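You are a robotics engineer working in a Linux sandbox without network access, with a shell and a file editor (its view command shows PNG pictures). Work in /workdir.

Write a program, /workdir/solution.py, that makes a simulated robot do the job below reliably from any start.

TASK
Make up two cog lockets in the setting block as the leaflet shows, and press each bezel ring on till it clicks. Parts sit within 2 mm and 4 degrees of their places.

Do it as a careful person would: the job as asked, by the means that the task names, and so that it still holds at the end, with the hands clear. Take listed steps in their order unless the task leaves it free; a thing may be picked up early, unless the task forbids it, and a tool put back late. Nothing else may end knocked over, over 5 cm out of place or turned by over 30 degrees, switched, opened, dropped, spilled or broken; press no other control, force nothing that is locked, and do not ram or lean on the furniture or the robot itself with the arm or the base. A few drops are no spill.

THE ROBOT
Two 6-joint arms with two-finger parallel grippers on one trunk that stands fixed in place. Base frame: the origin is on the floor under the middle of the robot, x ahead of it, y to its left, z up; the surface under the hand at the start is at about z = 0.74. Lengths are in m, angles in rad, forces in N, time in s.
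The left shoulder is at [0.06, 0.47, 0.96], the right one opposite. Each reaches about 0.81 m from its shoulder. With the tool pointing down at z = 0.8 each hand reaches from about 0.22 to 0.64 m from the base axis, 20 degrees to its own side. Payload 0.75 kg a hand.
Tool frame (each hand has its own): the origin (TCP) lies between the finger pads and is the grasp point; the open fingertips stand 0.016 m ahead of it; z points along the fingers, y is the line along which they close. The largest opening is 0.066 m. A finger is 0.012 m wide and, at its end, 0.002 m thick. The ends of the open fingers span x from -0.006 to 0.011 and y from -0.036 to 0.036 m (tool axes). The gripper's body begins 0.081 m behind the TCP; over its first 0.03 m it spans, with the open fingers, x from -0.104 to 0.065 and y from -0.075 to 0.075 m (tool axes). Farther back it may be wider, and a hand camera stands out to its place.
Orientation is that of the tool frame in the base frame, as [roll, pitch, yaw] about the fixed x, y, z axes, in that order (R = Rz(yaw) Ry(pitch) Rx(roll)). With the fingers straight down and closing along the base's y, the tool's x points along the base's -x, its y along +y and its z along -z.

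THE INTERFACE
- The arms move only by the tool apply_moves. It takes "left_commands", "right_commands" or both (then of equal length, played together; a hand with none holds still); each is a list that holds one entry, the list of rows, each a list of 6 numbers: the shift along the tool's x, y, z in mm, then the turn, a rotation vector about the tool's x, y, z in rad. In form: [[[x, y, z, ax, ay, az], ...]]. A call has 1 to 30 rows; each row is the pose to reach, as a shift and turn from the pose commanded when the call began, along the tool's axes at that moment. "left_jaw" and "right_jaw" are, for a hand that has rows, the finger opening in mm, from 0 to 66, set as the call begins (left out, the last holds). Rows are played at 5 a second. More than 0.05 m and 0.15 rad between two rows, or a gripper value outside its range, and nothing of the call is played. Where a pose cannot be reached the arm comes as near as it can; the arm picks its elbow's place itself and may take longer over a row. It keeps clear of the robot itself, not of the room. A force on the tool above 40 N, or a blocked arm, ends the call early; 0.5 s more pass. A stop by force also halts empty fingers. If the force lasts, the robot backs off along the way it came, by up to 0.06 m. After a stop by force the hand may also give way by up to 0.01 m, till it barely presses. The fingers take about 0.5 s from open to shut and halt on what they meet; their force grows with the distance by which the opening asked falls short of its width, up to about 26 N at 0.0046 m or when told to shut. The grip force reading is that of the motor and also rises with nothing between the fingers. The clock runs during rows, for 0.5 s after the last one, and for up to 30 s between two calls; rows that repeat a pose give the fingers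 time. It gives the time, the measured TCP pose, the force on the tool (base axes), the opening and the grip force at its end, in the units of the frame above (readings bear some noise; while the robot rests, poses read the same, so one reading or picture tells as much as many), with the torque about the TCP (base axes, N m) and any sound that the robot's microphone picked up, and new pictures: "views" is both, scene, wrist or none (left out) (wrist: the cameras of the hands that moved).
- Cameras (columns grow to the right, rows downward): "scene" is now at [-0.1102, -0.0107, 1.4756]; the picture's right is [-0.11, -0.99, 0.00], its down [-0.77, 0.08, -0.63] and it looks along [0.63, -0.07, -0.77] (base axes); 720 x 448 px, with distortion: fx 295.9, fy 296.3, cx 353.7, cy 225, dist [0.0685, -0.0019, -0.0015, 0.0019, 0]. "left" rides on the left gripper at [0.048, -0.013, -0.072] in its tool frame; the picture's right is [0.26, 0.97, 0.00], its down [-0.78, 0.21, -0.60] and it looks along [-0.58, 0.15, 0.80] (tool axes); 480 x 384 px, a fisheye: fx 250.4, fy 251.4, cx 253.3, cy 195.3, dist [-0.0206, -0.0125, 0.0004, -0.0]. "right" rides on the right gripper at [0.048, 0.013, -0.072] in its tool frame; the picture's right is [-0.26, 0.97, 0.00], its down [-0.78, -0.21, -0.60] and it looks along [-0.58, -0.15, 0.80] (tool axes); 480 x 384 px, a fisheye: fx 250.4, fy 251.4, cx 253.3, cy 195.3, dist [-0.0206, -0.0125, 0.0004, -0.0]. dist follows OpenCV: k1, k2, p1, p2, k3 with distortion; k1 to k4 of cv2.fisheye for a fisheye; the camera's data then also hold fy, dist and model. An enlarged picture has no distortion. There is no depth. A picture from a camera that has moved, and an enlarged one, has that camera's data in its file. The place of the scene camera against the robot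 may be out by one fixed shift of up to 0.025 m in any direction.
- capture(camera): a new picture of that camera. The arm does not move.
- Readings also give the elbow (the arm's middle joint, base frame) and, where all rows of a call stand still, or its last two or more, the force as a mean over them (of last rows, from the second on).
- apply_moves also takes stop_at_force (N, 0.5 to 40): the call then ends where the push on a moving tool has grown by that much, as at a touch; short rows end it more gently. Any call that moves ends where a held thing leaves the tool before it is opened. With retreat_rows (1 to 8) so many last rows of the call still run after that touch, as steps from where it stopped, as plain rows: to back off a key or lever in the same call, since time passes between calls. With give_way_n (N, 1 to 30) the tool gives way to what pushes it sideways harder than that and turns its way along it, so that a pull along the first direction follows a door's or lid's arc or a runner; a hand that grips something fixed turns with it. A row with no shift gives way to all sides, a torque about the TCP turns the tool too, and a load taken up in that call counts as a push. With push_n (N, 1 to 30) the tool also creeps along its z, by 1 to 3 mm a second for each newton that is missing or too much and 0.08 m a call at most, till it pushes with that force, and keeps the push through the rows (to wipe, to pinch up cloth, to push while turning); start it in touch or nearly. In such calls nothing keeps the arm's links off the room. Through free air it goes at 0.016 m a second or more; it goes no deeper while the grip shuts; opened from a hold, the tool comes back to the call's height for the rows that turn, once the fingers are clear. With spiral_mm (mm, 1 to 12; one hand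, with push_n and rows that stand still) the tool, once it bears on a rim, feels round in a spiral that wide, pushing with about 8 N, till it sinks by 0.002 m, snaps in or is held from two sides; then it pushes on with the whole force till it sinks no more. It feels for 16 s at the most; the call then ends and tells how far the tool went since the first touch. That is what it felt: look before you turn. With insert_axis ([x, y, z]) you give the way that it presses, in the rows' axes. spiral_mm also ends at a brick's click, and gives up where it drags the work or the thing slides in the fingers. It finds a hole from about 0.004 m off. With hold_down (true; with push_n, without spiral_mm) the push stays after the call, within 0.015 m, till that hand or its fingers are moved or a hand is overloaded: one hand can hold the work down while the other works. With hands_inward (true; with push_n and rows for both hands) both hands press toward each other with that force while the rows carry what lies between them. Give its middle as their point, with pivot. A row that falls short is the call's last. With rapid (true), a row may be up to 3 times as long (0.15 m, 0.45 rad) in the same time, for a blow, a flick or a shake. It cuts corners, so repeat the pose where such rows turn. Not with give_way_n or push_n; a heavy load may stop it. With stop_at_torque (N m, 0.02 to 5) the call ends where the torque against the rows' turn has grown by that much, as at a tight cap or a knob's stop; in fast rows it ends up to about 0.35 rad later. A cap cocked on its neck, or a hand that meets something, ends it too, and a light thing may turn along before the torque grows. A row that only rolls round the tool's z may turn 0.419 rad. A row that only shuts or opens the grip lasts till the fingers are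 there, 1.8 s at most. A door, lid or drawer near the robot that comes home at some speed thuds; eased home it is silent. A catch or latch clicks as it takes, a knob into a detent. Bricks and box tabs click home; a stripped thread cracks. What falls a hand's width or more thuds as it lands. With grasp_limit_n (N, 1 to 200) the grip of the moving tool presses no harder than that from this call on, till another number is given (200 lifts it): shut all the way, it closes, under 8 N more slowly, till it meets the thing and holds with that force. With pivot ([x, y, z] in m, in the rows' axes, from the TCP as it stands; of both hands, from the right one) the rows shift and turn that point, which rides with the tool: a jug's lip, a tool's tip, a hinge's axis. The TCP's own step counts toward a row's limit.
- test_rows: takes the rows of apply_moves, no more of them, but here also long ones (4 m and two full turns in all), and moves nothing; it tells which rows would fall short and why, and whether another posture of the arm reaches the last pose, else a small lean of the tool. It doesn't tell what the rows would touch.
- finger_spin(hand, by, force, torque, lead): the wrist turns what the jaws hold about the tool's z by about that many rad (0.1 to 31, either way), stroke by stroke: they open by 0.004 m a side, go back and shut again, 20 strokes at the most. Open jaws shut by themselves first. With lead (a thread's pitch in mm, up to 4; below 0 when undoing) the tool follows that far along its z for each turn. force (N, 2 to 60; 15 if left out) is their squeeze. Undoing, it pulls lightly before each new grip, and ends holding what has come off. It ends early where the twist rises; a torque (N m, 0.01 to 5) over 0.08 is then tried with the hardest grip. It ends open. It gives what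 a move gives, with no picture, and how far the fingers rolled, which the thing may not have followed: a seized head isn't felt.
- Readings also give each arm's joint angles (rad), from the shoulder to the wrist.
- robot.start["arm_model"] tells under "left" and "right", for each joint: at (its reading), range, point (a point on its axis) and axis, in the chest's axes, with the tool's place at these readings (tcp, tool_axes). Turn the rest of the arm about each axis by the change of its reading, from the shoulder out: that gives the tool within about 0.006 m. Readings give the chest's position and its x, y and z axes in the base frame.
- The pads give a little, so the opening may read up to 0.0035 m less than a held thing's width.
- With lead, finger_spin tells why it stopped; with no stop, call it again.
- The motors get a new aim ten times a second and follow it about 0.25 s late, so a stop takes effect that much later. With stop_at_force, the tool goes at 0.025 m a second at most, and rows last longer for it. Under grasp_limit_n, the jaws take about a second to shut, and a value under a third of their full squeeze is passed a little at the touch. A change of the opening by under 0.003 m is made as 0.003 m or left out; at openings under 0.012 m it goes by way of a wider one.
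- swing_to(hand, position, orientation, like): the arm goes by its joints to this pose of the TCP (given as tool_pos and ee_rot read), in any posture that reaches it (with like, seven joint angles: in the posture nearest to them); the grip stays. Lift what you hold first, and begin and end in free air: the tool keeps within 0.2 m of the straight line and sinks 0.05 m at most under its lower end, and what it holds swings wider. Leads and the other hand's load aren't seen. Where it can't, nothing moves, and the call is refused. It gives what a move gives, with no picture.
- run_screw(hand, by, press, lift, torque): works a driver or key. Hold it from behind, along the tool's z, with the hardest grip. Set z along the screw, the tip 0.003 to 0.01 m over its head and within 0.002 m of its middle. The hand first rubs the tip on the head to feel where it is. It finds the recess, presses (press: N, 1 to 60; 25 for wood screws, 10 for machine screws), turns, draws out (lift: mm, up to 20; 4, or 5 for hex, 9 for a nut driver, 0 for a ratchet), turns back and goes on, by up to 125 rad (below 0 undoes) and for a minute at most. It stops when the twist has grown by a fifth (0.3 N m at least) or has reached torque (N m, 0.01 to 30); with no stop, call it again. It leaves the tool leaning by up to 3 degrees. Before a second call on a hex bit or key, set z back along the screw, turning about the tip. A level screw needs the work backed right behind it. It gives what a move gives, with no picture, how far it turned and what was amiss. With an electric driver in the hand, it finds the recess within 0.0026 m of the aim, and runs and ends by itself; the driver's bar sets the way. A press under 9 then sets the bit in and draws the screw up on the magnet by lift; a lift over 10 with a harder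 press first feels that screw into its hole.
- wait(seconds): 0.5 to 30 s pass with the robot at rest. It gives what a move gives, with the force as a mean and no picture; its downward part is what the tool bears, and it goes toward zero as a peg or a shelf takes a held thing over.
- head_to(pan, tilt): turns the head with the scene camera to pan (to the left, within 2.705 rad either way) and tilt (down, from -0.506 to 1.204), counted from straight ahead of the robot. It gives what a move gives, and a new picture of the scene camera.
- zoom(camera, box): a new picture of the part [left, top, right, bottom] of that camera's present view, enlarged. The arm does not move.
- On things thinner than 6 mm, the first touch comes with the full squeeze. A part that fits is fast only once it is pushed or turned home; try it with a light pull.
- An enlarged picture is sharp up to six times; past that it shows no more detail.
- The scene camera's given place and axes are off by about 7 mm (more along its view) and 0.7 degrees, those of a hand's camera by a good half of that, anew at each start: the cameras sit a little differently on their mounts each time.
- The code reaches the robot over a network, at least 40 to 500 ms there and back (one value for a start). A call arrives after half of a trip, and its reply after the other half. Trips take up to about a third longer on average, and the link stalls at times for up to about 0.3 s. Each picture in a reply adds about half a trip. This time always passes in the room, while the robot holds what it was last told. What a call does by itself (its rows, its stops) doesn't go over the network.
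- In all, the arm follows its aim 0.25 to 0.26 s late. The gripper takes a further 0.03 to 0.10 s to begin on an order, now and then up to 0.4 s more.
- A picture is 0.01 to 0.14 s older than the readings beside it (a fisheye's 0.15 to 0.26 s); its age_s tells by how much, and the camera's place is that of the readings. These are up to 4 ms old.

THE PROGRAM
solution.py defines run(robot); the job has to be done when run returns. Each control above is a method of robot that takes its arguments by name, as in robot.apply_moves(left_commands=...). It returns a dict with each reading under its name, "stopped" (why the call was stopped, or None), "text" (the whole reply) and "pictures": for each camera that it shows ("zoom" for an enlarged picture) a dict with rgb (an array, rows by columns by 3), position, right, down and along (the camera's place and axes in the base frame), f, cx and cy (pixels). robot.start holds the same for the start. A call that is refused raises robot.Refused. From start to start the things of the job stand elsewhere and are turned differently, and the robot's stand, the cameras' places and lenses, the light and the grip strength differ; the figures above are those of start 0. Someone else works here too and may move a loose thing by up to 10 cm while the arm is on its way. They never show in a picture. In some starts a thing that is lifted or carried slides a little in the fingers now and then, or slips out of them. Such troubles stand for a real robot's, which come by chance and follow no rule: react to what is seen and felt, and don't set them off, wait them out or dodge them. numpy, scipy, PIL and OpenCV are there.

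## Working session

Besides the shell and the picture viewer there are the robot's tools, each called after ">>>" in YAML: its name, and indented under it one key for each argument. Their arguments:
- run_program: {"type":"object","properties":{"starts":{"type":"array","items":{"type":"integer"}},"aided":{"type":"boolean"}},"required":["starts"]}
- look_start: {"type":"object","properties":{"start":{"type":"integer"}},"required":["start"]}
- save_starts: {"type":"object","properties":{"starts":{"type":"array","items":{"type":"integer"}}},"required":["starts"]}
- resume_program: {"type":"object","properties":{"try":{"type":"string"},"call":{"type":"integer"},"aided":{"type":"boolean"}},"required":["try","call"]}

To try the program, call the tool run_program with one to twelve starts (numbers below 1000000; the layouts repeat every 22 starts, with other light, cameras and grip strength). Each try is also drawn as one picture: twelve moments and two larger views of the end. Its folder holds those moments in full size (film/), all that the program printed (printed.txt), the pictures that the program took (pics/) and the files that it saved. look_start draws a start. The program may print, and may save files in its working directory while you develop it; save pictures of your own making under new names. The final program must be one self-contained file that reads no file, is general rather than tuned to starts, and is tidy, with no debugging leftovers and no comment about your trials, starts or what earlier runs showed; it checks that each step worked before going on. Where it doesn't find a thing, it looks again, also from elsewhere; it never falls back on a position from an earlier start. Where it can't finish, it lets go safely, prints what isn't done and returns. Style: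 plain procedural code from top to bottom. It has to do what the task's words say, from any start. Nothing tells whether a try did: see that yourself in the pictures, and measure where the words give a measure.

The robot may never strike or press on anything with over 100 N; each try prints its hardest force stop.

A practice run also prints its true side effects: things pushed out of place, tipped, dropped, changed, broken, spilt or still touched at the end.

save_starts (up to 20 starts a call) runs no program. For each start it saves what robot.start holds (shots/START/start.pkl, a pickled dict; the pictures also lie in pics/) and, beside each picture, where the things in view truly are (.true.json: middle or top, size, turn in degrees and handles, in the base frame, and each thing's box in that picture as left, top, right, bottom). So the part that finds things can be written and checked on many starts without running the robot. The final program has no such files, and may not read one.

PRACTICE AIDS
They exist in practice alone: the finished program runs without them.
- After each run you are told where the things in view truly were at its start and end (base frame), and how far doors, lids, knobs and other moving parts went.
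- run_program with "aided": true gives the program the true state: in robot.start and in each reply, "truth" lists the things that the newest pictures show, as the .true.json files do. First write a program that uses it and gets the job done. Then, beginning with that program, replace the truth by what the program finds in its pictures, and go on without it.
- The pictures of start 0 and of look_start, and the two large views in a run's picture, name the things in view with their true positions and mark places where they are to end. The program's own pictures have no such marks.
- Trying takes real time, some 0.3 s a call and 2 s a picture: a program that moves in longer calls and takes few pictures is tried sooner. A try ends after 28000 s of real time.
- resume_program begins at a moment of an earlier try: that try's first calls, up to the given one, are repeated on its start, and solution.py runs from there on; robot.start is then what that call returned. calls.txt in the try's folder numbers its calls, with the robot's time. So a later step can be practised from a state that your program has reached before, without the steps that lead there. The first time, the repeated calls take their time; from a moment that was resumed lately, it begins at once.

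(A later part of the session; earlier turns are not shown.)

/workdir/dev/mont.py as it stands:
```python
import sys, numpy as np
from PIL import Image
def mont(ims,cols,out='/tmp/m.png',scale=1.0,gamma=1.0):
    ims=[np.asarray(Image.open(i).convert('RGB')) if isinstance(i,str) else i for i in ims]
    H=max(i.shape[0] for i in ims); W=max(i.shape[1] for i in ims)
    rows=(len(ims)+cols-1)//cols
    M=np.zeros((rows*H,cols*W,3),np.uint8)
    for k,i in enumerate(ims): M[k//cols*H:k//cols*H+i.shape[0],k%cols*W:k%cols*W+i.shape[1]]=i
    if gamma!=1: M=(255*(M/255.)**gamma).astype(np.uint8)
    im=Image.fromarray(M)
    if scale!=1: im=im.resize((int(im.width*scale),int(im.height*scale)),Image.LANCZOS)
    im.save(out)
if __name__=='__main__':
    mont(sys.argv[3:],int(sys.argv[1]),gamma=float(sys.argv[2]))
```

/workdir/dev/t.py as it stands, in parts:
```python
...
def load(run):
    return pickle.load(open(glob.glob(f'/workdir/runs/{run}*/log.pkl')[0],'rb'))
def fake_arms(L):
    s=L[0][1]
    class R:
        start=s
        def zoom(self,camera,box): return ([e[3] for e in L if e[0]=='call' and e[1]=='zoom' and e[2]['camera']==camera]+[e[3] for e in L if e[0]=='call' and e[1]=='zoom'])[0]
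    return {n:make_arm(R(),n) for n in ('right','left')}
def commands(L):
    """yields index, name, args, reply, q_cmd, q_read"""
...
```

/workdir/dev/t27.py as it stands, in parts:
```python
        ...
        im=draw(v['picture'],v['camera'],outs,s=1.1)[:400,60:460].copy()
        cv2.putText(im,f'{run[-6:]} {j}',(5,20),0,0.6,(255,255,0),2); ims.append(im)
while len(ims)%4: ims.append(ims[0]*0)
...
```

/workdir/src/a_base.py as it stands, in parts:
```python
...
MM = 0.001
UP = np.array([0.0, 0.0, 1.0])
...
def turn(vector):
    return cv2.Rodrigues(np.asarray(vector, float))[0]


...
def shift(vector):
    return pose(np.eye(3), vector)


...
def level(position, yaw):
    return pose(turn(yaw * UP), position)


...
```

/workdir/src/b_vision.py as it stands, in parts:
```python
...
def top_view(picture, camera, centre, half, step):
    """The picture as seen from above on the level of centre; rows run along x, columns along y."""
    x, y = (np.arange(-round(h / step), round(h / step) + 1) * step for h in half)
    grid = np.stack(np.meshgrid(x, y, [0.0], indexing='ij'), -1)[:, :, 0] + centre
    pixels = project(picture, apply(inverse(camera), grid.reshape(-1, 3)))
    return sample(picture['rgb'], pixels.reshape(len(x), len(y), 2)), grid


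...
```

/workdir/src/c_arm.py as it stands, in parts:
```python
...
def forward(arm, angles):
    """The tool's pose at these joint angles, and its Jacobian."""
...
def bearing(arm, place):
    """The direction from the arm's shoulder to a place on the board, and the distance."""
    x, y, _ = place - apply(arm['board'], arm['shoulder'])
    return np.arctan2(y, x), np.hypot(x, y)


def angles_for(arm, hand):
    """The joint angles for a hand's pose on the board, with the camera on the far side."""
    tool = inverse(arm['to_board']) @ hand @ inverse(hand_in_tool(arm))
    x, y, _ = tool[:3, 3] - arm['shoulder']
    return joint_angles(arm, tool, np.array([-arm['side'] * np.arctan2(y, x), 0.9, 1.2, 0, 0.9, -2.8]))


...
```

View /workdir/runs/023_start5/film.png

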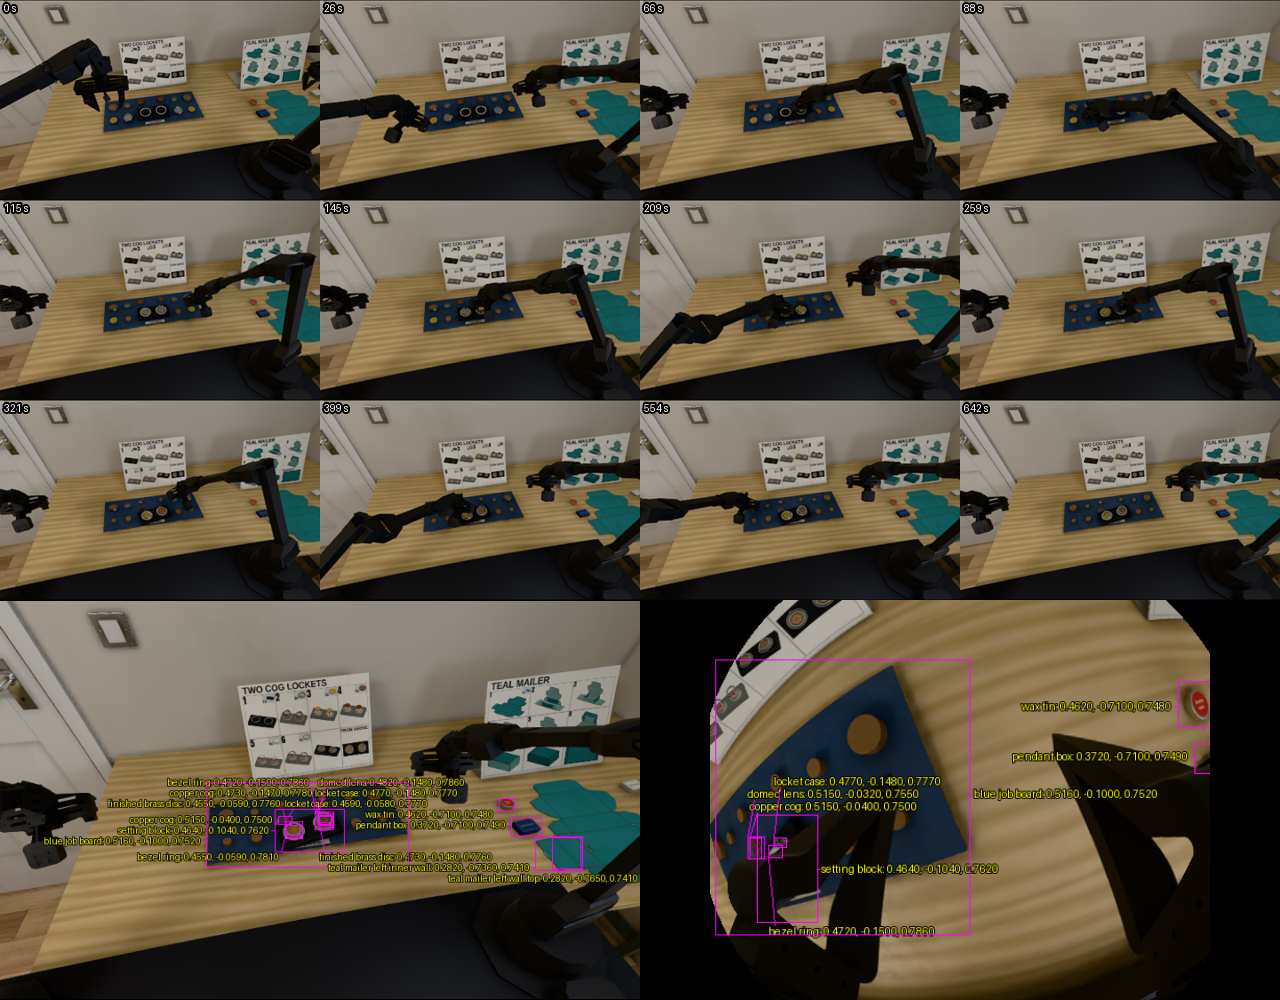

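```bash
cd /workdir; cat > dev/t28.py <<'E'
exec(open('/workdir/dev/t.py').read())
L=load(sys.argv[1])
for i in range(int(sys.argv[2]),int(sys.argv[3])):
    e=L[i]
    if e[0]=='call':
        r=e[3]; n='left' if ('left_commands' in e[2] or e[2].get('camera')=='left') else 'right'
        B=[(t['centre'],t['yaw']) for t in r.get('truth') or [] if t['name']=='setting block']
        print(i,e[1],r.get('time_s'),r.get(n+'_tool_pos'),r.get(n+'_contact_force'),r.get(n+'_grip_width'),r.get('stopped'),B)
    else: print(i,e[1],*e[3])
E
python3 dev/t28.py 023_start5 305 336; grep -n "" runs/023_start5/calls.txt | sed -n 1,5p
```

```text
305 look [0.91 0.76] [-4.12  5.85  1.89] [0.69 0.97 1.03] block [-0.05  0.21] 0.3
306 apply_moves 273.3 [0.5688, -0.0299, 0.7896] [-1.2, -2.4, 3.4] 0.0528 None [([0.482, -0.1, 0.762], -90.0)]
307    settle [-1.78  3.14 -0.61] [  0.    -8.98 -11.05  50.04  -8.37 -31.96]
308 apply_moves 276.1 [0.5694, -0.0347, 0.7851] [-11.6, -11.1, 3.7] 0.0528 None [([0.482, -0.1, 0.762], -90.0)]
309    settle [-1.45 -2.   -5.3 ] [  0.    -9.1  -13.26  29.81  -0.02  -6.09]
310 apply_moves 278.9 [0.5697, -0.0329, 0.7917] [-10.1, -9.6, 3.1] 0.0528 None [([0.482, -0.1, 0.762], -90.0)]
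311    settle [-0.75 -0.05  1.4 ] [  0.   -17.27  -9.31  32.14  -8.94  -7.44]
312 capture None None None None None [([0.482, -0.1, 0.762], -90.0)]
313 look [0.89 0.49] [ 0.77 -0.33  0.51] [-0.17 -0.2  -0.24] block [-2.26  0.35] -0.1
314 zoom None None None None None [([0.482, -0.1, 0.762], -90.0)]
315 close_up
316   search 0.82 [96.5 65.  21. ]
317   locate 0.96 [96.5  65.01 21.74] -0.6
318 apply_moves 282.5 [0.57, -0.0315, 0.7731] [-4.9, -4.7, 4.2] 0.0528 None [([0.482, -0.1, 0.762], -90.0)]
319    settle [0.13 1.31 2.6 ] [  0.   -14.45 -13.22  31.09  -7.11  -7.65]
320 apply_moves 285.2 [0.5698, -0.0326, 0.77] [-9.3, -8.4, 3.5] 0.0528 None [([0.482, -0.1, 0.762], -90.0)]
321    settle [-0.25  0.18 -0.53] [  0.   -12.67 -13.75  28.53  -6.12  -7.07]
322 apply_moves 287.4 [0.5714, -0.0319, 0.7714] [5.9, 7.0, 0.0] 0.0376 None [([0.482, -0.1, 0.762], -90.0)]
323 zoom None None None None None [([0.482, -0.1, 0.762], -90.0)]
324 close_up
325   locate 0.86 [97.03 65.41 21.57] -0.3
326 lifted [-0.07  0.06  5.47] -0.6 0.86 37.6
327 apply_moves 288.9 [0.5672, -0.0392, 0.7901] [14.1, 13.0, -4.7] 0.0376 None [([0.482, -0.1, 0.762], -90.0)]
328 apply_moves 292.3 [0.4754, -0.06, 0.7992] [8.8, 9.8, -3.5] 0.0376 None [([0.465, -0.104, 0.762], -79.0)]
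329 capture None None None None None [([0.465, -0.104, 0.762], -79.0)]
330 look [0.89 0.24] [ 1.34 -3.35 -3.41] [-0.44 -0.21 -0.55] block [-14.65  -1.78] 1.9
331 apply_moves 295.4 [0.4735, -0.0513, 0.8053] [-3.7, -4.6, 1.7] 0.0376 None [([0.465, -0.104, 0.762], -79.0)]
332    settle [ 1.59 -0.96  0.47] [  0.   -13.02 -13.69  27.76  -5.9   -6.26]
333 capture None None None None None [([0.465, -0.104, 0.762], -79.0)]
334 look [0.9  0.21] [ 0.07 -0.27  0.15] [ 0.2  -0.04  0.06] block [-13.3   -1.75] 2.8
335 zoom None None None None None [([0.465, -0.104, 0.762], -79.0)]
1:1 5.9 s apply_moves
2:2 9.3 s apply_moves
3:3 9.5 s zoom
4:4 11.6 s apply_moves
5:5 11.8 s capture
```

```bash
cd /workdir; cat > dev/t29.py <<'E'
exec(open('/workdir/dev/t.py').read())
np.set_printoptions(precision=1)
for run in sorted(glob.glob(f'/workdir/runs/{sys.argv[1]}*')):
    L=pickle.load(open(run+'/log.pkl','rb')); 
    D={'left':[], 'right':[]}; prev={}
    for i,n,k,r,qc,q,arm in commands(L):
        if n in prev:
            dq=q-prev[n]
            dz=(forward(arm,q)[0]-forward(arm,qc)[0])[2,3]
            D[n].append(np.r_[dq,qc-q,dz,len(k[n+'_commands'][0]),abs(r[n+'_contact_force'][2])])
        prev[n]=q
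    for n in D:
        A=np.array(D[n]); A=A[A[:,14]<12]
        s=f'{run[-6:]} {n[0]} dz min/med/max {A[:,12].min()*1e3:6.1f} {np.median(A[:,12])*1e3:5.1f} {A[:,12].max()*1e3:5.1f} |'
        for j in range(6):
            p=A[A[:,j]>0.03,6+j]*1e3; m=A[A[:,j]<-0.03,6+j]*1e3
            s+=f' j{j} +{np.median(p):5.1f}({p.std():3.0f}) -{np.median(m):5.1f}({m.std():3.0f})'
        print(s)
E
python3 dev/t29.py 023 2>/dev/null; grep -n "settle l\|PART l\|over l" runs/023_start9/notes.txt | tail -50
```

```text
start0 l dz min/med/max  -21.2   0.5   5.9 | j0 +  2.3(  1) - -3.0(  2) j1 +  4.7(  5) --18.4(  5) j2 +  4.9(  3) - -4.6( 11) j3 +-20.4( 11) - -9.6(  9) j4 + -7.0(  4) - -2.2(  6) j5 + 12.4(  7) -  7.9( 12)
start0 r dz min/med/max  -20.5   0.4  18.5 | j0 +  2.3(  2) - -3.3(  2) j1 +  5.8(  4) --19.8(  6) j2 + 11.0(  5) - -4.7(  5) j3 + -3.6(  9) --10.7(  8) j4 + -2.0(  4) - -9.3(  4) j5 + 10.2(  7) -  0.3(  8)
start1 l dz min/med/max  -21.4  -0.7   6.4 | j0 +  4.5(  2) - -2.9(  3) j1 +  3.8( 13) --21.3(  4) j2 +  9.8( 16) -  3.5( 29) j3 +-13.2(  5) --18.6(  6) j4 + -9.4( 15) - -2.9( 11) j5 + 14.6(  6) -  2.1(  6)
start1 r dz min/med/max  -21.8   1.0  14.0 | j0 +  3.7(  3) - -2.0(  3) j1 +  5.1(  5) --19.8(  9) j2 +  3.4(  4) - -4.0(  8) j3 + -7.1( 11) --10.7( 11) j4 + -0.5(  5) - -5.1(  3) j5 + 14.5( 10) -  0.5( 10)
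start2 l dz min/med/max  -20.6   1.1   7.0 | j0 +  1.2(  1) - -2.2(  2) j1 +  6.4(  6) --13.7(  5) j2 +  1.8(  4) - -1.0(  7) j3 +  2.3(  7) - -6.1( 11) j4 + -0.7(  5) - -3.5(  5) j5 +  7.3(  9) - -1.1(  9)
start2 r dz min/med/max  -21.9   1.6  18.2 | j0 +  2.4(  2) - -4.0(  2) j1 +  5.5(  3) --19.8(  5) j2 + 10.3(  3) - -6.7(  4) j3 + -7.5( 10) --19.2( 13) j4 + -1.5(  5) - -7.2(  4) j5 + 16.4( 12) -  0.1( 10)
start3 l dz min/med/max  -19.9   0.1   6.9 | j0 +  2.6( 29) - -4.6( 47) j1 +  4.2( 15) --15.1( 33) j2 + 10.2( 33) -  0.2( 38) j3 + -5.2( 47) - -9.5( 10) j4 + -5.6( 32) - -6.9(  8) j5 +  8.2( 23) - -3.1( 75)
start3 r dz min/med/max  -21.6   0.5  13.4 | j0 +  4.2(  3) - -2.9(  4) j1 +  4.3(  6) --20.8(  7) j2 + 10.0(  5) - -6.3(  8) j3 +  0.5( 11) - -8.3( 11) j4 + -1.4(  5) - -6.5(  4) j5 +  9.5( 11) - -2.7( 13)
start4 l dz min/med/max  -18.6   0.6   6.3 | j0 +  3.4(  1) - -2.2(  2) j1 + -0.6(  5) --16.8(  4) j2 +  7.3(  5) -  8.9( 11) j3 + -7.4(  6) --15.6(  8) j4 + -7.2(  6) - -1.9(  6) j5 + 11.8(  6) - -0.1(  4)
start4 r dz min/med/max  -21.0   1.9  15.8 | j0 +  5.4(  2) - -4.3(  1) j1 +  7.6(  4) --17.1(  6) j2 +  6.8(  2) - -7.3(  4) j3 +  3.9(  6) -  2.3(  8) j4 +  0.6(  4) - -7.7(  5) j5 +  3.3(  7) - -3.0(  6)
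start5 l dz min/med/max  -21.0   0.8   5.9 | j0 +  0.0(  2) - -2.4(  3) j1 +  1.8(  5) --19.3(  6) j2 +  5.3(  7) - -3.0( 12) j3 +-10.9(  7) --13.1( 10) j4 + -6.4(  6) - -3.5(  7) j5 + 12.7(  9) -  8.2(  7)
start5 r dz min/med/max  -32.1  -9.0   4.0 | j0 +  6.1(  3) - -0.2(  2) j1 + -6.3(  5) --32.5( 10) j2 +  1.1(  4) --14.3(  6) j3 + 28.6( 11) - 35.5( 12) j4 +  0.9(  5) - -6.7(  4) j5 +-18.0( 12) --18.4( 13)
start8 l dz min/med/max  -22.5   2.0  20.3 | j0 +  1.5(  2) - -4.5(  2) j1 +  6.0(  4) --18.6(  7) j2 +  6.7(  7) - -6.9(  8) j3 + -6.3(  9) - -9.4( 11) j4 + -2.3(  5) - -6.8(  8) j5 + 11.4( 10) -  1.4(  7)
start8 r dz min/med/max  -18.1   1.5  18.1 | j0 +  2.2(  2) - -0.6(  3) j1 +  7.0(  3) --16.8(  8) j2 +  6.4(  3) - -9.0(  4) j3 +-11.7(  9) --14.4( 12) j4 + -0.4(  4) - -4.7(  4) j5 + 16.4( 11) -  4.2( 10)
start9 l dz min/med/max  -20.1  -0.4   7.3 | j0 +  1.1(  3) - -3.9(  1) j1 + -0.9(  8) --17.6(  6) j2 +  7.5(  5) -  6.0( 15) j3 + -8.9(  4) --13.3(  8) j4 + -3.3( 10) - -1.7(  6) j5 + 13.1(  5) -  1.4(  4)
start9 r dz min/med/max  -21.0   1.7  19.8 | j0 +  2.3(  2) - -4.1(  3) j1 +  8.1(  4) --19.8(  9) j2 +  5.7(  5) - -7.0(  8) j3 + -5.3(  9) --17.0( 10) j4 +  0.1(  5) - -4.7(  5) j5 + 13.2(  9) -  2.4(  9)
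77:172 PART l disc 1 -0.43 34.5
79:177    settle l [-0.52  0.04  3.72] [0. 0. 0. 0. 0. 0.]
80:179    settle l [-1.   -0.47 -1.86] [  0.     8.84  -2.79 -10.43  -2.93  10.3 ]
84:187    settle l [-0.29  0.4  -1.41] [  0.     7.77  -3.81 -12.12  -0.53  11.69]
85:189    settle l [0.89 0.14 1.81] [  0.     6.38  -2.65 -14.05  -2.42  14.16]
86:191    settle l [ 0.57 -1.41  1.02] [  0.     7.45  -1.63 -14.23  -4.56  14.53]
87:193    settle l [ 1.31 -2.26  2.08] [  0.     7.46   0.   -19.1   -4.47  18.46]
88:195    settle l [ 1.35 -0.85  2.49] [  0.     8.56   3.76 -26.9   -0.32  25.78]
89:197    settle l [ 0.31 -0.53  0.17] [  0.     9.96   4.3  -25.52   0.3   24.45]
93:208    settle l [-0.41  0.17 -2.81] [  0.     9.77   4.72 -25.87   0.93  25.27]
98:216 over l [-1.87 -1.38  1.58] -0.2
99:218    settle l [-0.08 -0.39 -2.36] [  0.     4.93  11.58 -27.28  -4.43  27.01]
100:220    settle l [-0.27  0.57 -2.83] [  0.     1.81  14.84 -27.8   -5.46  28.2 ]
101:222    settle l [-0.72  0.62 -2.24] [  0.     0.4   14.   -26.67  -4.69  25.98]
102:224    settle l [ 0.62  0.11 -0.23] [  0.    -1.91  16.43 -27.48  -7.74  25.81]
106:230 over l [ 1.   -0.81  0.36] 0.1
190:409 PART l lens 1 -0.44 201.3
192:415    settle l [0.52 1.11 1.51] [  0.    -5.42  23.44 -27.42 -13.02  25.36]
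196:423    settle l [-0.73 -0.08  0.84] [  0.    -2.91  19.81 -23.6  -10.65  22.1 ]
200:434    settle l [2.03 1.33 0.14] [  0.    -1.17  17.5  -24.91  -9.72  20.92]
203:440 over l [-0.39 -1.43  4.16] -0.2
204:442    settle l [-2.36 -0.41 -1.32] [  0.    -0.31  14.7  -18.28  -6.97  17.34]
205:444    settle l [-0.87 -0.85 -1.02] [  0.    -0.15  13.86 -23.48  -7.95  21.5 ]
207:448 over l [-0.85 -0.31 -1.22] -0.1
252:551 PART l bezel 1 -0.34 355.6
254:556    settle l [-1.12 -2.23  2.38] [  0.    -1.34  15.29 -26.29  -8.33  23.99]
258:564    settle l [-2.29  3.89 -4.58] [  0.     4.65  10.79 -44.14  -2.29  39.19]
259:566    settle l [-0.08  0.63  0.21] [  0.     1.03   6.59 -30.43 -11.87  27.43]
263:577    settle l [ 0.6  -2.66 -0.72] [  0.     2.11   4.18 -27.25  -9.73  23.69]
268:585 over l [-0.58 -5.63  3.59] -0.3
269:587    settle l [ 0.56 -0.93 -3.25] [  0.    -3.77  14.69 -30.09 -11.93  26.19]
270:589    settle l [1.84 0.35 3.46] [  0.   -15.77  28.56 -29.77 -13.8   32.33]
271:591    settle l [-2.75  0.77 -5.13] [  0.   -15.74  36.83 -23.51 -19.98  26.07]
272:593    settle l [ 1.22 -1.18  3.49] [  0.   -13.12  18.89 -28.34 -11.19  22.57]
273:595    settle l [-0.26  0.66 -1.34] [  0.   -10.81  22.55 -27.65  -9.51  27.59]
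277:601 over l [ 3.03 -0.56 -0.75] 0.5
278:603    settle l [2.99 0.86 5.39] [  0.    -9.62  18.24 -26.2   -6.97  23.32]
279:605    settle l [-0.48  0.99 -1.42] [  0.    -2.55  16.06 -12.13  -5.76  11.38]
283:611 over l [-0.1   1.31 -1.48] -0.0
```

```bash
cd /workdir; cat > dev/t30.py <<'E'
exec(open('/workdir/dev/t.py').read())
np.set_printoptions(precision=1)
L=load(sys.argv[1]); lo,hi=int(sys.argv[2]),int(sys.argv[3]); p=None
for i,n,k,r,qc,q,arm in commands(L):
    if lo<=i<=hi:
        if p is None: p=qc.copy(); print(np.round(q*100))
        print(i,n[0],len(k[n+'_commands'][0]),'cmd',(qc-p)*1e3,'act',(q-p)*1e3,'lag',(qc-q)*1e3,L[i+1][1],L[i+1][3][0] if L[i+1][1]=='   settle' else '')
E
python3 dev/t30.py 023_start9 576 612;  python3 dev/t30.py 023_start9 186 198; python3 dev/t30.py 023_start9 217 226; head -c 1500 dev/x7.py; head -c 1500 dev/x8.py
```

```text
[ 100.  117.   55.  -42.  106. -241.]
576 l 12 cmd [0. 0. 0. 0. 0. 0.] act [  7.6  19.5 -39.5   7.1  24.5 -10.6] lag [ -7.6 -19.5  39.5  -7.1 -24.5  10.6]    settle [ 0.6 -2.7 -0.7]
586 l 10 cmd [ -3.8  -6.8  25.4  -7.5 -10.9  10.4] act [  1.   14.7 -10.3   4.9   9.  -10.2] lag [ -4.8 -21.4  35.7 -12.4 -19.9  20.6]    settle [ 0.6 -0.9 -3.3]
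588 l 10 cmd [ -3.8 -18.8  39.2  -7.2 -12.8  16.5] act [ 1.3  1.6 -4.5 -2.8 14.2  4.4] lag [ -5.1 -20.4  43.7  -4.3 -27.   12.1]    settle [1.8 0.3 3.5]
590 l 10 cmd [ -3.8 -18.7  47.5  -0.9 -19.   10.3] act [ 1.9 -0.8 24.   7.5 -1.8  2.8] lag [ -5.7 -18.   23.5  -8.4 -17.2   7.5]    settle [-2.7  0.8 -5.1]
592 l 10 cmd [ -3.8 -16.1  29.6  -5.8 -10.2   6.8] act [ 1.6 -0.7  0.3  2.4  5.8 -7.4] lag [ -5.4 -15.4  29.2  -8.1 -15.9  14.2]    settle [ 1.2 -1.2  3.5]
594 l 10 cmd [ -3.8 -13.8  33.2  -5.1  -8.5  11.8] act [ 1.4 -1.3 15.4  0.3  1.   8.3] lag [ -5.2 -12.5  17.8  -5.3  -9.5   3.5]    settle [-0.3  0.7 -1.3]
602 l 10 cmd [ -0.7 -34.6  75.3 -10.6 -27.1  22.1] act [  1.1 -31.4  57.6  -6.5 -19.3  16.8] lag [-1.8 -3.3 17.7 -4.1 -7.8  5.3]    settle [3.  0.9 5.4]
604 l 10 cmd [ -0.7 -27.6  73.1   3.5 -25.9  10.2] act [  0.7 -17.4  45.3  12.1  -5.8  -2.9] lag [ -1.4 -10.1  27.8  -8.6 -20.1  13.1]    settle [-0.5  1.  -1.4]
612 l 1 cmd [ -0.7 -72.6  61.1   3.5 -25.9  10.2] act [  1.8 -31.6  37.1   9.4  -6.4  -0.1] lag [ -2.5 -40.9  23.9  -6.  -19.5  10.3] zoom 
[  77.   67.  172.  -57.   35. -240.]
186 l 10 cmd [0. 0. 0. 0. 0. 0.] act [  0.1  -4.3   0.9  16.6   5.3 -17.5] lag [ -0.1   4.3  -0.9 -16.6  -5.3  17.5]    settle [-0.3  0.4 -1.4]
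188 l 11 cmd [ 0.  -1.4  1.2 -1.9 -1.9  2.5] act [ -0.7 -10.6   1.4  16.6   5.  -17. ] lag [  0.7   9.2  -0.2 -18.6  -6.9  19.5]    settle [0.9 0.1 1.8]
190 l 11 cmd [ 0.  -0.3  2.2 -2.1 -4.   2.8] act [  0.6  -7.7  -0.4  20.9   1.1 -17.8] lag [ -0.6   7.3   2.6 -23.   -5.1  20.7]    settle [ 0.6 -1.4  1. ]
192 l 11 cmd [ 0.  -0.3  3.8 -7.  -3.9  6.8] act [  0.2  -8.9  -0.4  19.3  -3.7 -18.2] lag [ -0.2   8.6   4.2 -26.3  -0.2  25. ]    settle [ 1.3 -2.3  2.1]
194 l 11 cmd [  0.    0.8   7.6 -14.8   0.2  14.1] act [  0.2 -11.2   2.4   7.7  -0.8  -7.3] lag [ -0.2  12.    5.1 -22.5   1.   21.4]    settle [ 1.4 -0.9  2.5]
196 l 11 cmd [  0.    2.2   8.1 -13.4   0.8  12.8] act [ 0.8 -7.1  2.6  8.1  0.1 -8.5] lag [ -0.8   9.3   5.5 -21.5   0.8  21.2]    settle [ 0.3 -0.5  0.2]
198 l 6 cmd [ -0.  -11.8   8.8 -13.4   0.8  12.8] act [ 0.4 -7.   4.4 -4.1  1.1 11. ] lag [-0.4 -4.8  4.5 -9.3 -0.3  1.7] zoom 
[  98.  113.   66.  -38.   97. -251.]
217 l 10 cmd [0. 0. 0. 0. 0. 0.] act [  6.3   7.4 -25.3   5.1  13.8 -11.7] lag [ -6.3  -7.4  25.3  -5.1 -13.8  11.7]    settle [-0.1 -0.4 -2.4]
219 l 10 cmd [ 0.  -3.1  3.3 -0.5 -1.   1.2] act [  5.5   2.5 -14.4   3.8   8.6  -5.4] lag [-5.5 -5.7 17.7 -4.3 -9.6  6.5]    settle [-0.3  0.6 -2.8]
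221 l 10 cmd [ 0.  -4.5  2.4  0.6 -0.3 -1. ] act [  5.4   4.7 -22.5   8.9  18.  -10.7] lag [ -5.4  -9.3  24.9  -8.3 -18.3   9.7]    settle [-0.7  0.6 -2.2]
223 l 10 cmd [ 0.  -6.8  4.8 -0.2 -3.3 -1.2] act [  4.4   7.  -33.1  10.4  22.5 -12.9] lag [ -4.4 -13.9  37.9 -10.6 -25.8  11.7]    settle [ 0.6  0.1 -0.2]
def swing(arm, q):
    T = forward(arm, q)[0]
    arm['reply'] = arm['robot'].swing_to(hand=arm['name'], position=T[:3, 3].tolist(), orientation=Rotation.from_matrix(T[:3, :3]).as_euler('xyz').tolist())
    arm['command'] = q

def run(robot):
    for name, at in (('right', (0, -0.045, 0.11)), ('left', (0, 0.045, 0.11))):
        arm = make_arm(robot, name)
        arm['board'] = arm['to_board'] = shift([-0.482, 0.1, -0.74])
        place = np.array([-0.1, 0.25 * arm['side'], 0.2])
        P = level(place, bearing(arm, place)[0] + 0.25 * arm['side'])
        travel(arm, P)
        arm['lean'] = 0.5
        H = level(np.array(at), bearing(arm, np.array(at))[0] + 0.25 * arm['side'])
        travel(arm, shift(0.03 * UP) @ H)
        low = angles_for(arm, H); up = angles_for(arm, shift(MM * UP) @ H) - low
        for tag in ('now', 'long', 'force', 'one', 'swing'):
            out = []; t = arm['reply']['time_s']
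            try:
              for k in range(11):
                if tag == 'now': play(arm, [low + z * up for z in (18, 18, 10, 5, 3, 2, 1.5, 1, .5, 0)])
                if tag == 'long': play(arm, [low + z * up for z in (18, 18, 10, 5, 2) + (0,) * 19])
                if tag == 'force':
                    play(arm, [low + 18 * up] * 2); play(arm, [low], stop_at_force=30)
                if tag == 'one':
                    play(arm, [low + 18 * up] * 2); play(arm, [low])
                if tag == 'swing':
                    swing(arm, low + 18 * up); swing(arm, low)
def swing(arm, q):
    T = forward(arm, q)[0]
    arm['reply'] = arm['robot'].swing_to(hand=arm['name'], position=T[:3, 3].tolist(), orientation=Rotation.from_matrix(T[:3, :3]).as_euler('xyz').tolist(), like=np.insert(q, 2, 0).tolist())
    arm['command'] = q

def run(robot):
    np.set_printoptions(precision=1, suppress=True, linewidth=200)
    for name, at in (('right', (0, -0.045, 0.056)), ('left', (0, 0.045, 0.056))):
        arm = make_arm(robot, name)
        arm['board'] = arm['to_board'] = shift([-0.482, 0.1, -0.74])
        place = np.array([-0.1, 0.25 * arm['side'], 0.2])
        P = level(place, bearing(arm, place)[0] + 0.25 * arm['side'])
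        travel(arm, P)
        arm['lean'] = 0.5
        H = level(np.array(at), bearing(arm, np.array(at))[0] + 0.25 * arm['side'])
        travel(arm, shift(0.05 * UP) @ H)
        low = angles_for(arm, shift(0.012 * UP) @ H); up = angles_for(arm, shift(0.013 * UP) @ H) - low
        def rec(tag):
            note(tag, arm, (hand_now(arm)[:3, 3] - H[:3, 3]) / MM, (read_angles(arm, arm['reply']) - low) * 1000, (arm['command'] - low) * 1000, arm['reply']['time_s'])
        for k in range(5):
            swing(arm, low + 35 * up); rec('up'); swing(arm, low + 5 * up); rec('down')
        for k in range(10):
            swing(arm, low + (4.5 - 0.5 * k) * up); rec('creep')
        for j, step, n in ((4, 2, 8), (3, 3, 7), (5, 4, 6), (0, 2, 8), (2, 2.5, 8)):
            for s in (1,) * n + (-1,) * 2 * n + (1,) * n:
                swin
```

```bash
cd /workdir; cat > dev/t31.py <<'E'
exec(open('/workdir/dev/t.py').read())
np.set_printoptions(precision=2)
R=[]
for run in sorted(sum((glob.glob(f'/workdir/runs/{a}*') for a in sys.argv[1:]),[])):
    L=pickle.load(open(run+'/log.pkl','rb')); p=None
    for i,n,k,r,qc,q,arm in commands(L):
        if i+1<len(L) and L[i+1][1]=='   settle':
            e=(forward(arm,q)[0]-forward(arm,qc)[0])[:3,3]; T=forward(arm,qc)[0][:3,3]
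            if p is not None and p[0]==n and np.linalg.norm(T-p[2])<0.008:
                d=T-arm['shoulder']; a=np.arctan2(d[1],d[0])
                R.append(np.r_[q[2],n=='left',(turn(-a*UP)@(e-p[1]))*1e3/2**.5,q[4]])
            p=(n,e,T)
        else: p=None
R=np.array(R)
for lo,hi in((0,.6),(.6,.7),(.7,.85),(.85,1),(1,1.2),(1.2,1.5),(1.5,3)):
    A=R[(R[:,0]>=lo)&(R[:,0]<hi)]
    if len(A): print(lo,hi,len(A),'left',A[:,1].mean().round(2),'rms radial,side,z',np.sqrt((A[:,2:5]**2).mean(0)),'q4',A[:,5].mean().round(2))
A=fake_arms(L)
for n,pl in(('left',(0,.045,.046)),('right',(0,.045,.046)),('right',(0,-.045,.046)),('right',(-.015,.145,.017)),('right',(.097,.065,.015)),('left',(.097,.065,.015)),('left',(.08,.228,.018)),('left',(-.015,.225,.018))):
    arm=A[n]; arm['board']=arm['to_board']=shift([-.482,.1,-.74]); s=''
    for lean in(.35,.5,.6,.7):
        arm['lean']=lean
        try: q=angles_for(arm,level(np.array(pl),bearing(arm,np.array(pl))[0]+arm['side']*.2)); s+=f' | {lean} {q[2:]}'
        except Trouble: s+=' | no'
    print(n,pl,s)
E
python3 dev/t31.py 021 022 023
```

```text
0 0.6 3 left 1.0 rms radial,side,z [0.89 0.64 2.49] q4 1.04
0.6 0.7 27 left 1.0 rms radial,side,z [0.81 0.53 2.34] q4 1.0
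0.7 0.85 70 left 0.79 rms radial,side,z [0.81 0.68 1.67] q4 0.84
0.85 1 24 left 0.33 rms radial,side,z [0.75 0.49 1.04] q4 0.72
1 1.2 35 left 0.83 rms radial,side,z [0.96 0.43 1.16] q4 0.66
1.2 1.5 103 left 0.21 rms radial,side,z [0.88 0.55 1.06] q4 0.51
1.5 3 496 left 0.06 rms radial,side,z [0.76 0.5  0.82] q4 0.35
left (0, 0.045, 0.046)  | 0.35 [ 0.4  -0.08  1.18 -2.9 ] | 0.5 [ 0.85 -0.16  0.78 -2.82] | 0.6 [ 1.02 -0.25  0.59 -2.73] | 0.7 [ 1.15 -0.4   0.42 -2.58]
right (0, 0.045, 0.046)  | 0.35 [ 1.27 -0.11  0.75 -2.84] | 0.5 [ 1.44 -0.24  0.5  -2.71] | 0.6 [ 1.54 -0.43  0.34 -2.53] | 0.7 [ 1.63 -0.87  0.22 -2.09]
right (0, -0.045, 0.046)  | 0.35 [ 1.6  -0.14  0.58 -2.8 ] | 0.5 [ 1.75 -0.35  0.35 -2.6 ] | 0.6 [ 1.83 -0.71  0.22 -2.23] | 0.7 [ 1.9  -1.56  0.17 -1.37]
right (-0.015, 0.145, 0.017)  | 0.35 [ 0.73 -0.09  0.96 -2.88] | 0.5 [ 1.01 -0.19  0.65 -2.79] | 0.6 [ 1.15 -0.3   0.48 -2.67] | 0.7 [ 1.26 -0.54  0.32 -2.43]
right (0.097, 0.065, 0.015)  | 0.35 [ 0.27 -0.08  1.19 -2.9 ] | 0.5 [ 0.82 -0.17  0.75 -2.81] | 0.6 [ 0.98 -0.26  0.55 -2.72] | 0.7 [ 1.11 -0.44  0.38 -2.54]
left (0.097, 0.065, 0.015)  | no | no | no | 0.7 [ 0.65 -0.28  0.61 -2.72]
left (0.08, 0.228, 0.018)  | 0.35 [ 1.17 -0.11  0.74 -2.84] | 0.5 [ 1.35 -0.25  0.49 -2.71] | 0.6 [ 1.45 -0.44  0.33 -2.51] | 0.7 [ 1.54 -0.91  0.21 -2.04]
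left (-0.015, 0.225, 0.018)  | 0.35 [ 1.6  -0.16  0.52 -2.79] | 0.5 [ 1.74 -0.41  0.3  -2.53] | 0.6 [ 1.82 -0.94  0.18 -1.99] | 0.7 [ 1.89 -1.91  0.18 -1.02]
```

```bash
cd /workdir; python3 - <<'E'
import pickle,numpy as np
s=pickle.load(open('shots/0/start.pkl','rb'))
print(s['arm_model']['left']['range']); print(s.keys())
E
grep -h "released\|  locate" runs/023_start3/notes.txt | grep -B1 released | head -30; grep -n "TROUBLE\|fell" runs/018*/notes.txt; grep -n -B6 "TROUBLE" runs/018_start2/notes.txt | cut -c1-170; cat dev/t15.py
```

```text
[[-3.05433, 3.05433], [-1.81514, 1.22173], [0.0, 0.0], [0.03491, 3.10669], [-3.05433, 3.05433], [-1.8326, 2.19911], [-3.05433, 3.05433]]
dict_keys(['stopped', 'text', 'time_s', 'left_tool_pos', 'left_ee_rot', 'left_contact_force', 'left_moment', 'left_grip_width', 'left_gripper_force', 'left_joint angles', 'left_elbow', 'right_tool_pos', 'right_ee_rot', 'right_contact_force', 'right_moment', 'right_grip_width', 'right_gripper_force', 'right_joint angles', 'right_elbow', 'chest position', 'chest axes', 'head pan, tilt', 'pictures', 'arm_model'])
66   locate  0.98 [  0.26 -45.01  31.22] -0.1
67 released r 0.69 [0.4 0.6 0. ] ('case', [5, 1, 6], 0.0, 0)
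--
117   locate  0.85 [-0.49 43.21 30.51] -0.7
118 released r 0.41 [2.1 1.3 0. ] ('case', [6, 1, 8], -3.0, 4)
--
190   locate  0.97 [ -0.28 -45.81  31.04] 0.1
191 released r 0.66 [-0.3 -0.6  0. ] ('disc', [-1, -1, 5], -1.0, 0)
--
246   locate  0.88 [-0.07 45.4  30.5 ] -0.0
247 released l 0.82 [1. 0. 0.] ('disc', [0, 0, 5], -4.0, 0)
--
301   locate  0.89 [ -0.34 -45.15  30.62] 0.2
302 released r 0.76 [-0.3 -0.6  0. ] ('cog', [-1, -1, 7], 1.0, 0)
--
362   locate  0.85 [-0.54 43.31 31.  ] -0.8
363 released r 0.76 [0.5 0.  0. ] ('cog', [1, 1, 7], 1.0, 0)
--
417   locate  0.98 [ -0.38 -45.9   30.74] 0.2
418 released r 0.76 [-0.3 -0.6  0. ] ('lens', [0, 0, 12], 0.0, 0)
--
463   locate  0.87 [ 0.03 45.07 30.69] -0.1
464 released l 0.71 [0.8 0.2 0. ] ('lens', [0, 0, 12], 1.0, 0)
--
521   locate  0.78 [ -0.89 -46.02  40.68] 0.3
522 released r 0.78 [-0.41 -0.69 10.12] ('bezel', [0, -1, 12], -1.0, 0)
runs/018_start2/notes.txt:147:320 TROUBLE l the left arm was stopped: stopped in row 18 (left hand): the held thing left the tool; the commanded pose is now the measured one
runs/018_start2/notes.txt:165:365 TROUBLE r the right arm was stopped: stopped in row 3 (right hand): the held thing left the tool; the commanded pose is now the measured one
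141-306    settle l [-0.72  0.38  0.  ] [  0.     8.69  -2.87  19.78  -7.8  -17.73]
142-308    settle l [-0.42 -0.01 -0.21] [  0.     9.24  -3.51  16.98  -8.47 -15.92]
143-311   locate  0.99 [-16.26 224.9   20.38] 0.0
144-312 before grip l [-0.5  -0.15  0.08]
145-317   locate  1.0 [-18.65 227.96  59.79] 0.2
146-318 lifted l [-1.99  0.16  0.79] -0.0 39.1 6.7
147:320 TROUBLE l the left arm was stopped: stopped in row 18 (left hand): the held thing left the tool; the commanded pose is now the measured one
--
159-351   locate  0.91 [ 90.69 -68.21  54.93] -1.5
160-352 lifted r [ 0.88 -0.25  2.08] -1.7 37.900000000000006 4.5
161-355 look r [0.98 0.84] [-0.18 -0.93 -1.2 ] [-0.53 -0.42 -0.25] block [ 0.21 -0.14] 0.0
162-359    settle r [1.6  5.19 4.47] [  0.    -0.02   0.94 -17.6  -10.08  13.1 ]
163-361    settle r [ 0.11  0.06 -0.19] [  0.     3.57   7.55 -40.11  -2.03  40.13]
164-363 look r [0.96 0.87] [0.84 0.18 0.1 ] [-0.08 -0.35 -0.05] block [ 0.02 -0.12] 0.0
165:365 TROUBLE r the right arm was stopped: stopped in row 3 (right hand): the held thing left the tool; the commanded pose is now the measured one
exec(open('/workdir/dev/t.py').read())
from PIL import Image
def released(L):
    out=[];kind=None
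    for i,e in enumerate(L):
        if e[0]=='note' and e[1]=='PART': kind,side=e[3][:2]
        if e[0]=='call' and e[1]=='apply_moves' and kind and (e[2].get('left_jaw')==66 or e[2].get('right_jaw')==66):
            for j in range(i+1,min(i+4,len(L))):
                if L[j][0]=='note' and L[j][1]=='close_up': out.append((j,kind,side,L[j][4]['view'])); break
    return out
if __name__=='__main__':
    L=load(sys.argv[1]); ims=[]
    for j,kind,side,v in released(L):
        im=draw(v['picture'],v['camera'],[],s=0.8)
        cv2.putText(im,f'{j} {kind} {side}',(5,25),0,0.7,(255,255,0),2); ims.append(im)
    while len(ims)%4: ims.append(ims[0]*0)
    Image.fromarray(np.vstack([np.hstack(ims[i:i+4]) for i in range(0,len(ims),4)])).save('/tmp/m.png')
```

```bash
cd /workdir; cat > dev/t32.py <<'E'
exec(open('/workdir/dev/t.py').read())
from PIL import Image
ims=[]; C={}
for a in sys.argv[1:]:
    run,idx=a.split(':')
    L=C.setdefault(run,None) or load(run); C[run]=L
    for i in idx.split(','):
        back=i.count('-'); j=int(i.strip('-'))+1
        for _ in range(back+1):
            j-=1
            while not (L[j][0]=='note' and L[j][1]=='close_up'): j-=1
        v=L[j][4]['view']; o=[e[4]['outline'] for e in L[j:j+6] if e[0]=='note' and e[1]=='  locate' and len(e[4]['outline'])>130 and abs(np.hypot(*(e[4]['outline'][0,:2]-e[4]['outline'][60,:2]))-.0612)<1e-3]
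        c=o[0][:120,:3].mean(0)
        rgb,_=top_view(v['picture'],v['camera'],c+[0,0,7.5*MM],(.036,.036),0.15*MM)
        im=(255*(rgb[::-1,::-1]/255.)**0.8).astype(np.uint8).copy()
        cv2.putText(im,f'{run[-6:]} {j}',(5,20),0,0.6,(255,255,0),2); ims.append(im)
while len(ims)%4: ims.append(ims[0]*0)
Image.fromarray(np.vstack([np.hstack(ims[i:i+4]) for i in range(0,len(ims),4)])).save('/tmp/m.png')
E
grep -n "released.*lens" runs/023_start[0124]/notes.txt | cut -c1-120;  python3 dev/t32.py 023_start1:452-,452 023_start9:453-,453 023_start4:378-,378 023_start8:382-,382
```

```text
runs/023_start0/notes.txt:173:374 released r 0.57 [-0.1  0.4  0. ] ('lens', [-1, 0, 12], 0.0, 0)
runs/023_start0/notes.txt:194:422 released l 0.7 [0.7 0.3 0. ] ('lens', [0, 1, 12], -1.0, 0)
runs/023_start1/notes.txt:187:402 released r 0.7 [-0.5  0.2  0. ] ('lens', [-1, 1, 12], -1.0, 0)
runs/023_start1/notes.txt:209:452 released l 0.72 [ 0.2 -0.7  0. ] ('lens', [5, -2, 15], 0.0, 8)
runs/023_start2/notes.txt:184:396 released r 0.75 [ 0.3 -0.1  0. ] ('lens', [1, 0, 12], 1.0, 0)
runs/023_start2/notes.txt:209:452 released l 0.75 [-0.2 -0.4  0. ] ('lens', [-1, 0, 12], 1.0, 0)
runs/023_start4/notes.txt:175:378 released r 0.61 [-0.3 -0.4  0. ] ('lens', [0, -1, 12], 0.0, 0)
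runs/023_start4/notes.txt:199:432 released l 0.82 [ 0.5 -0.4  0. ] ('lens', [0, -1, 12], 1.0, 0)
```

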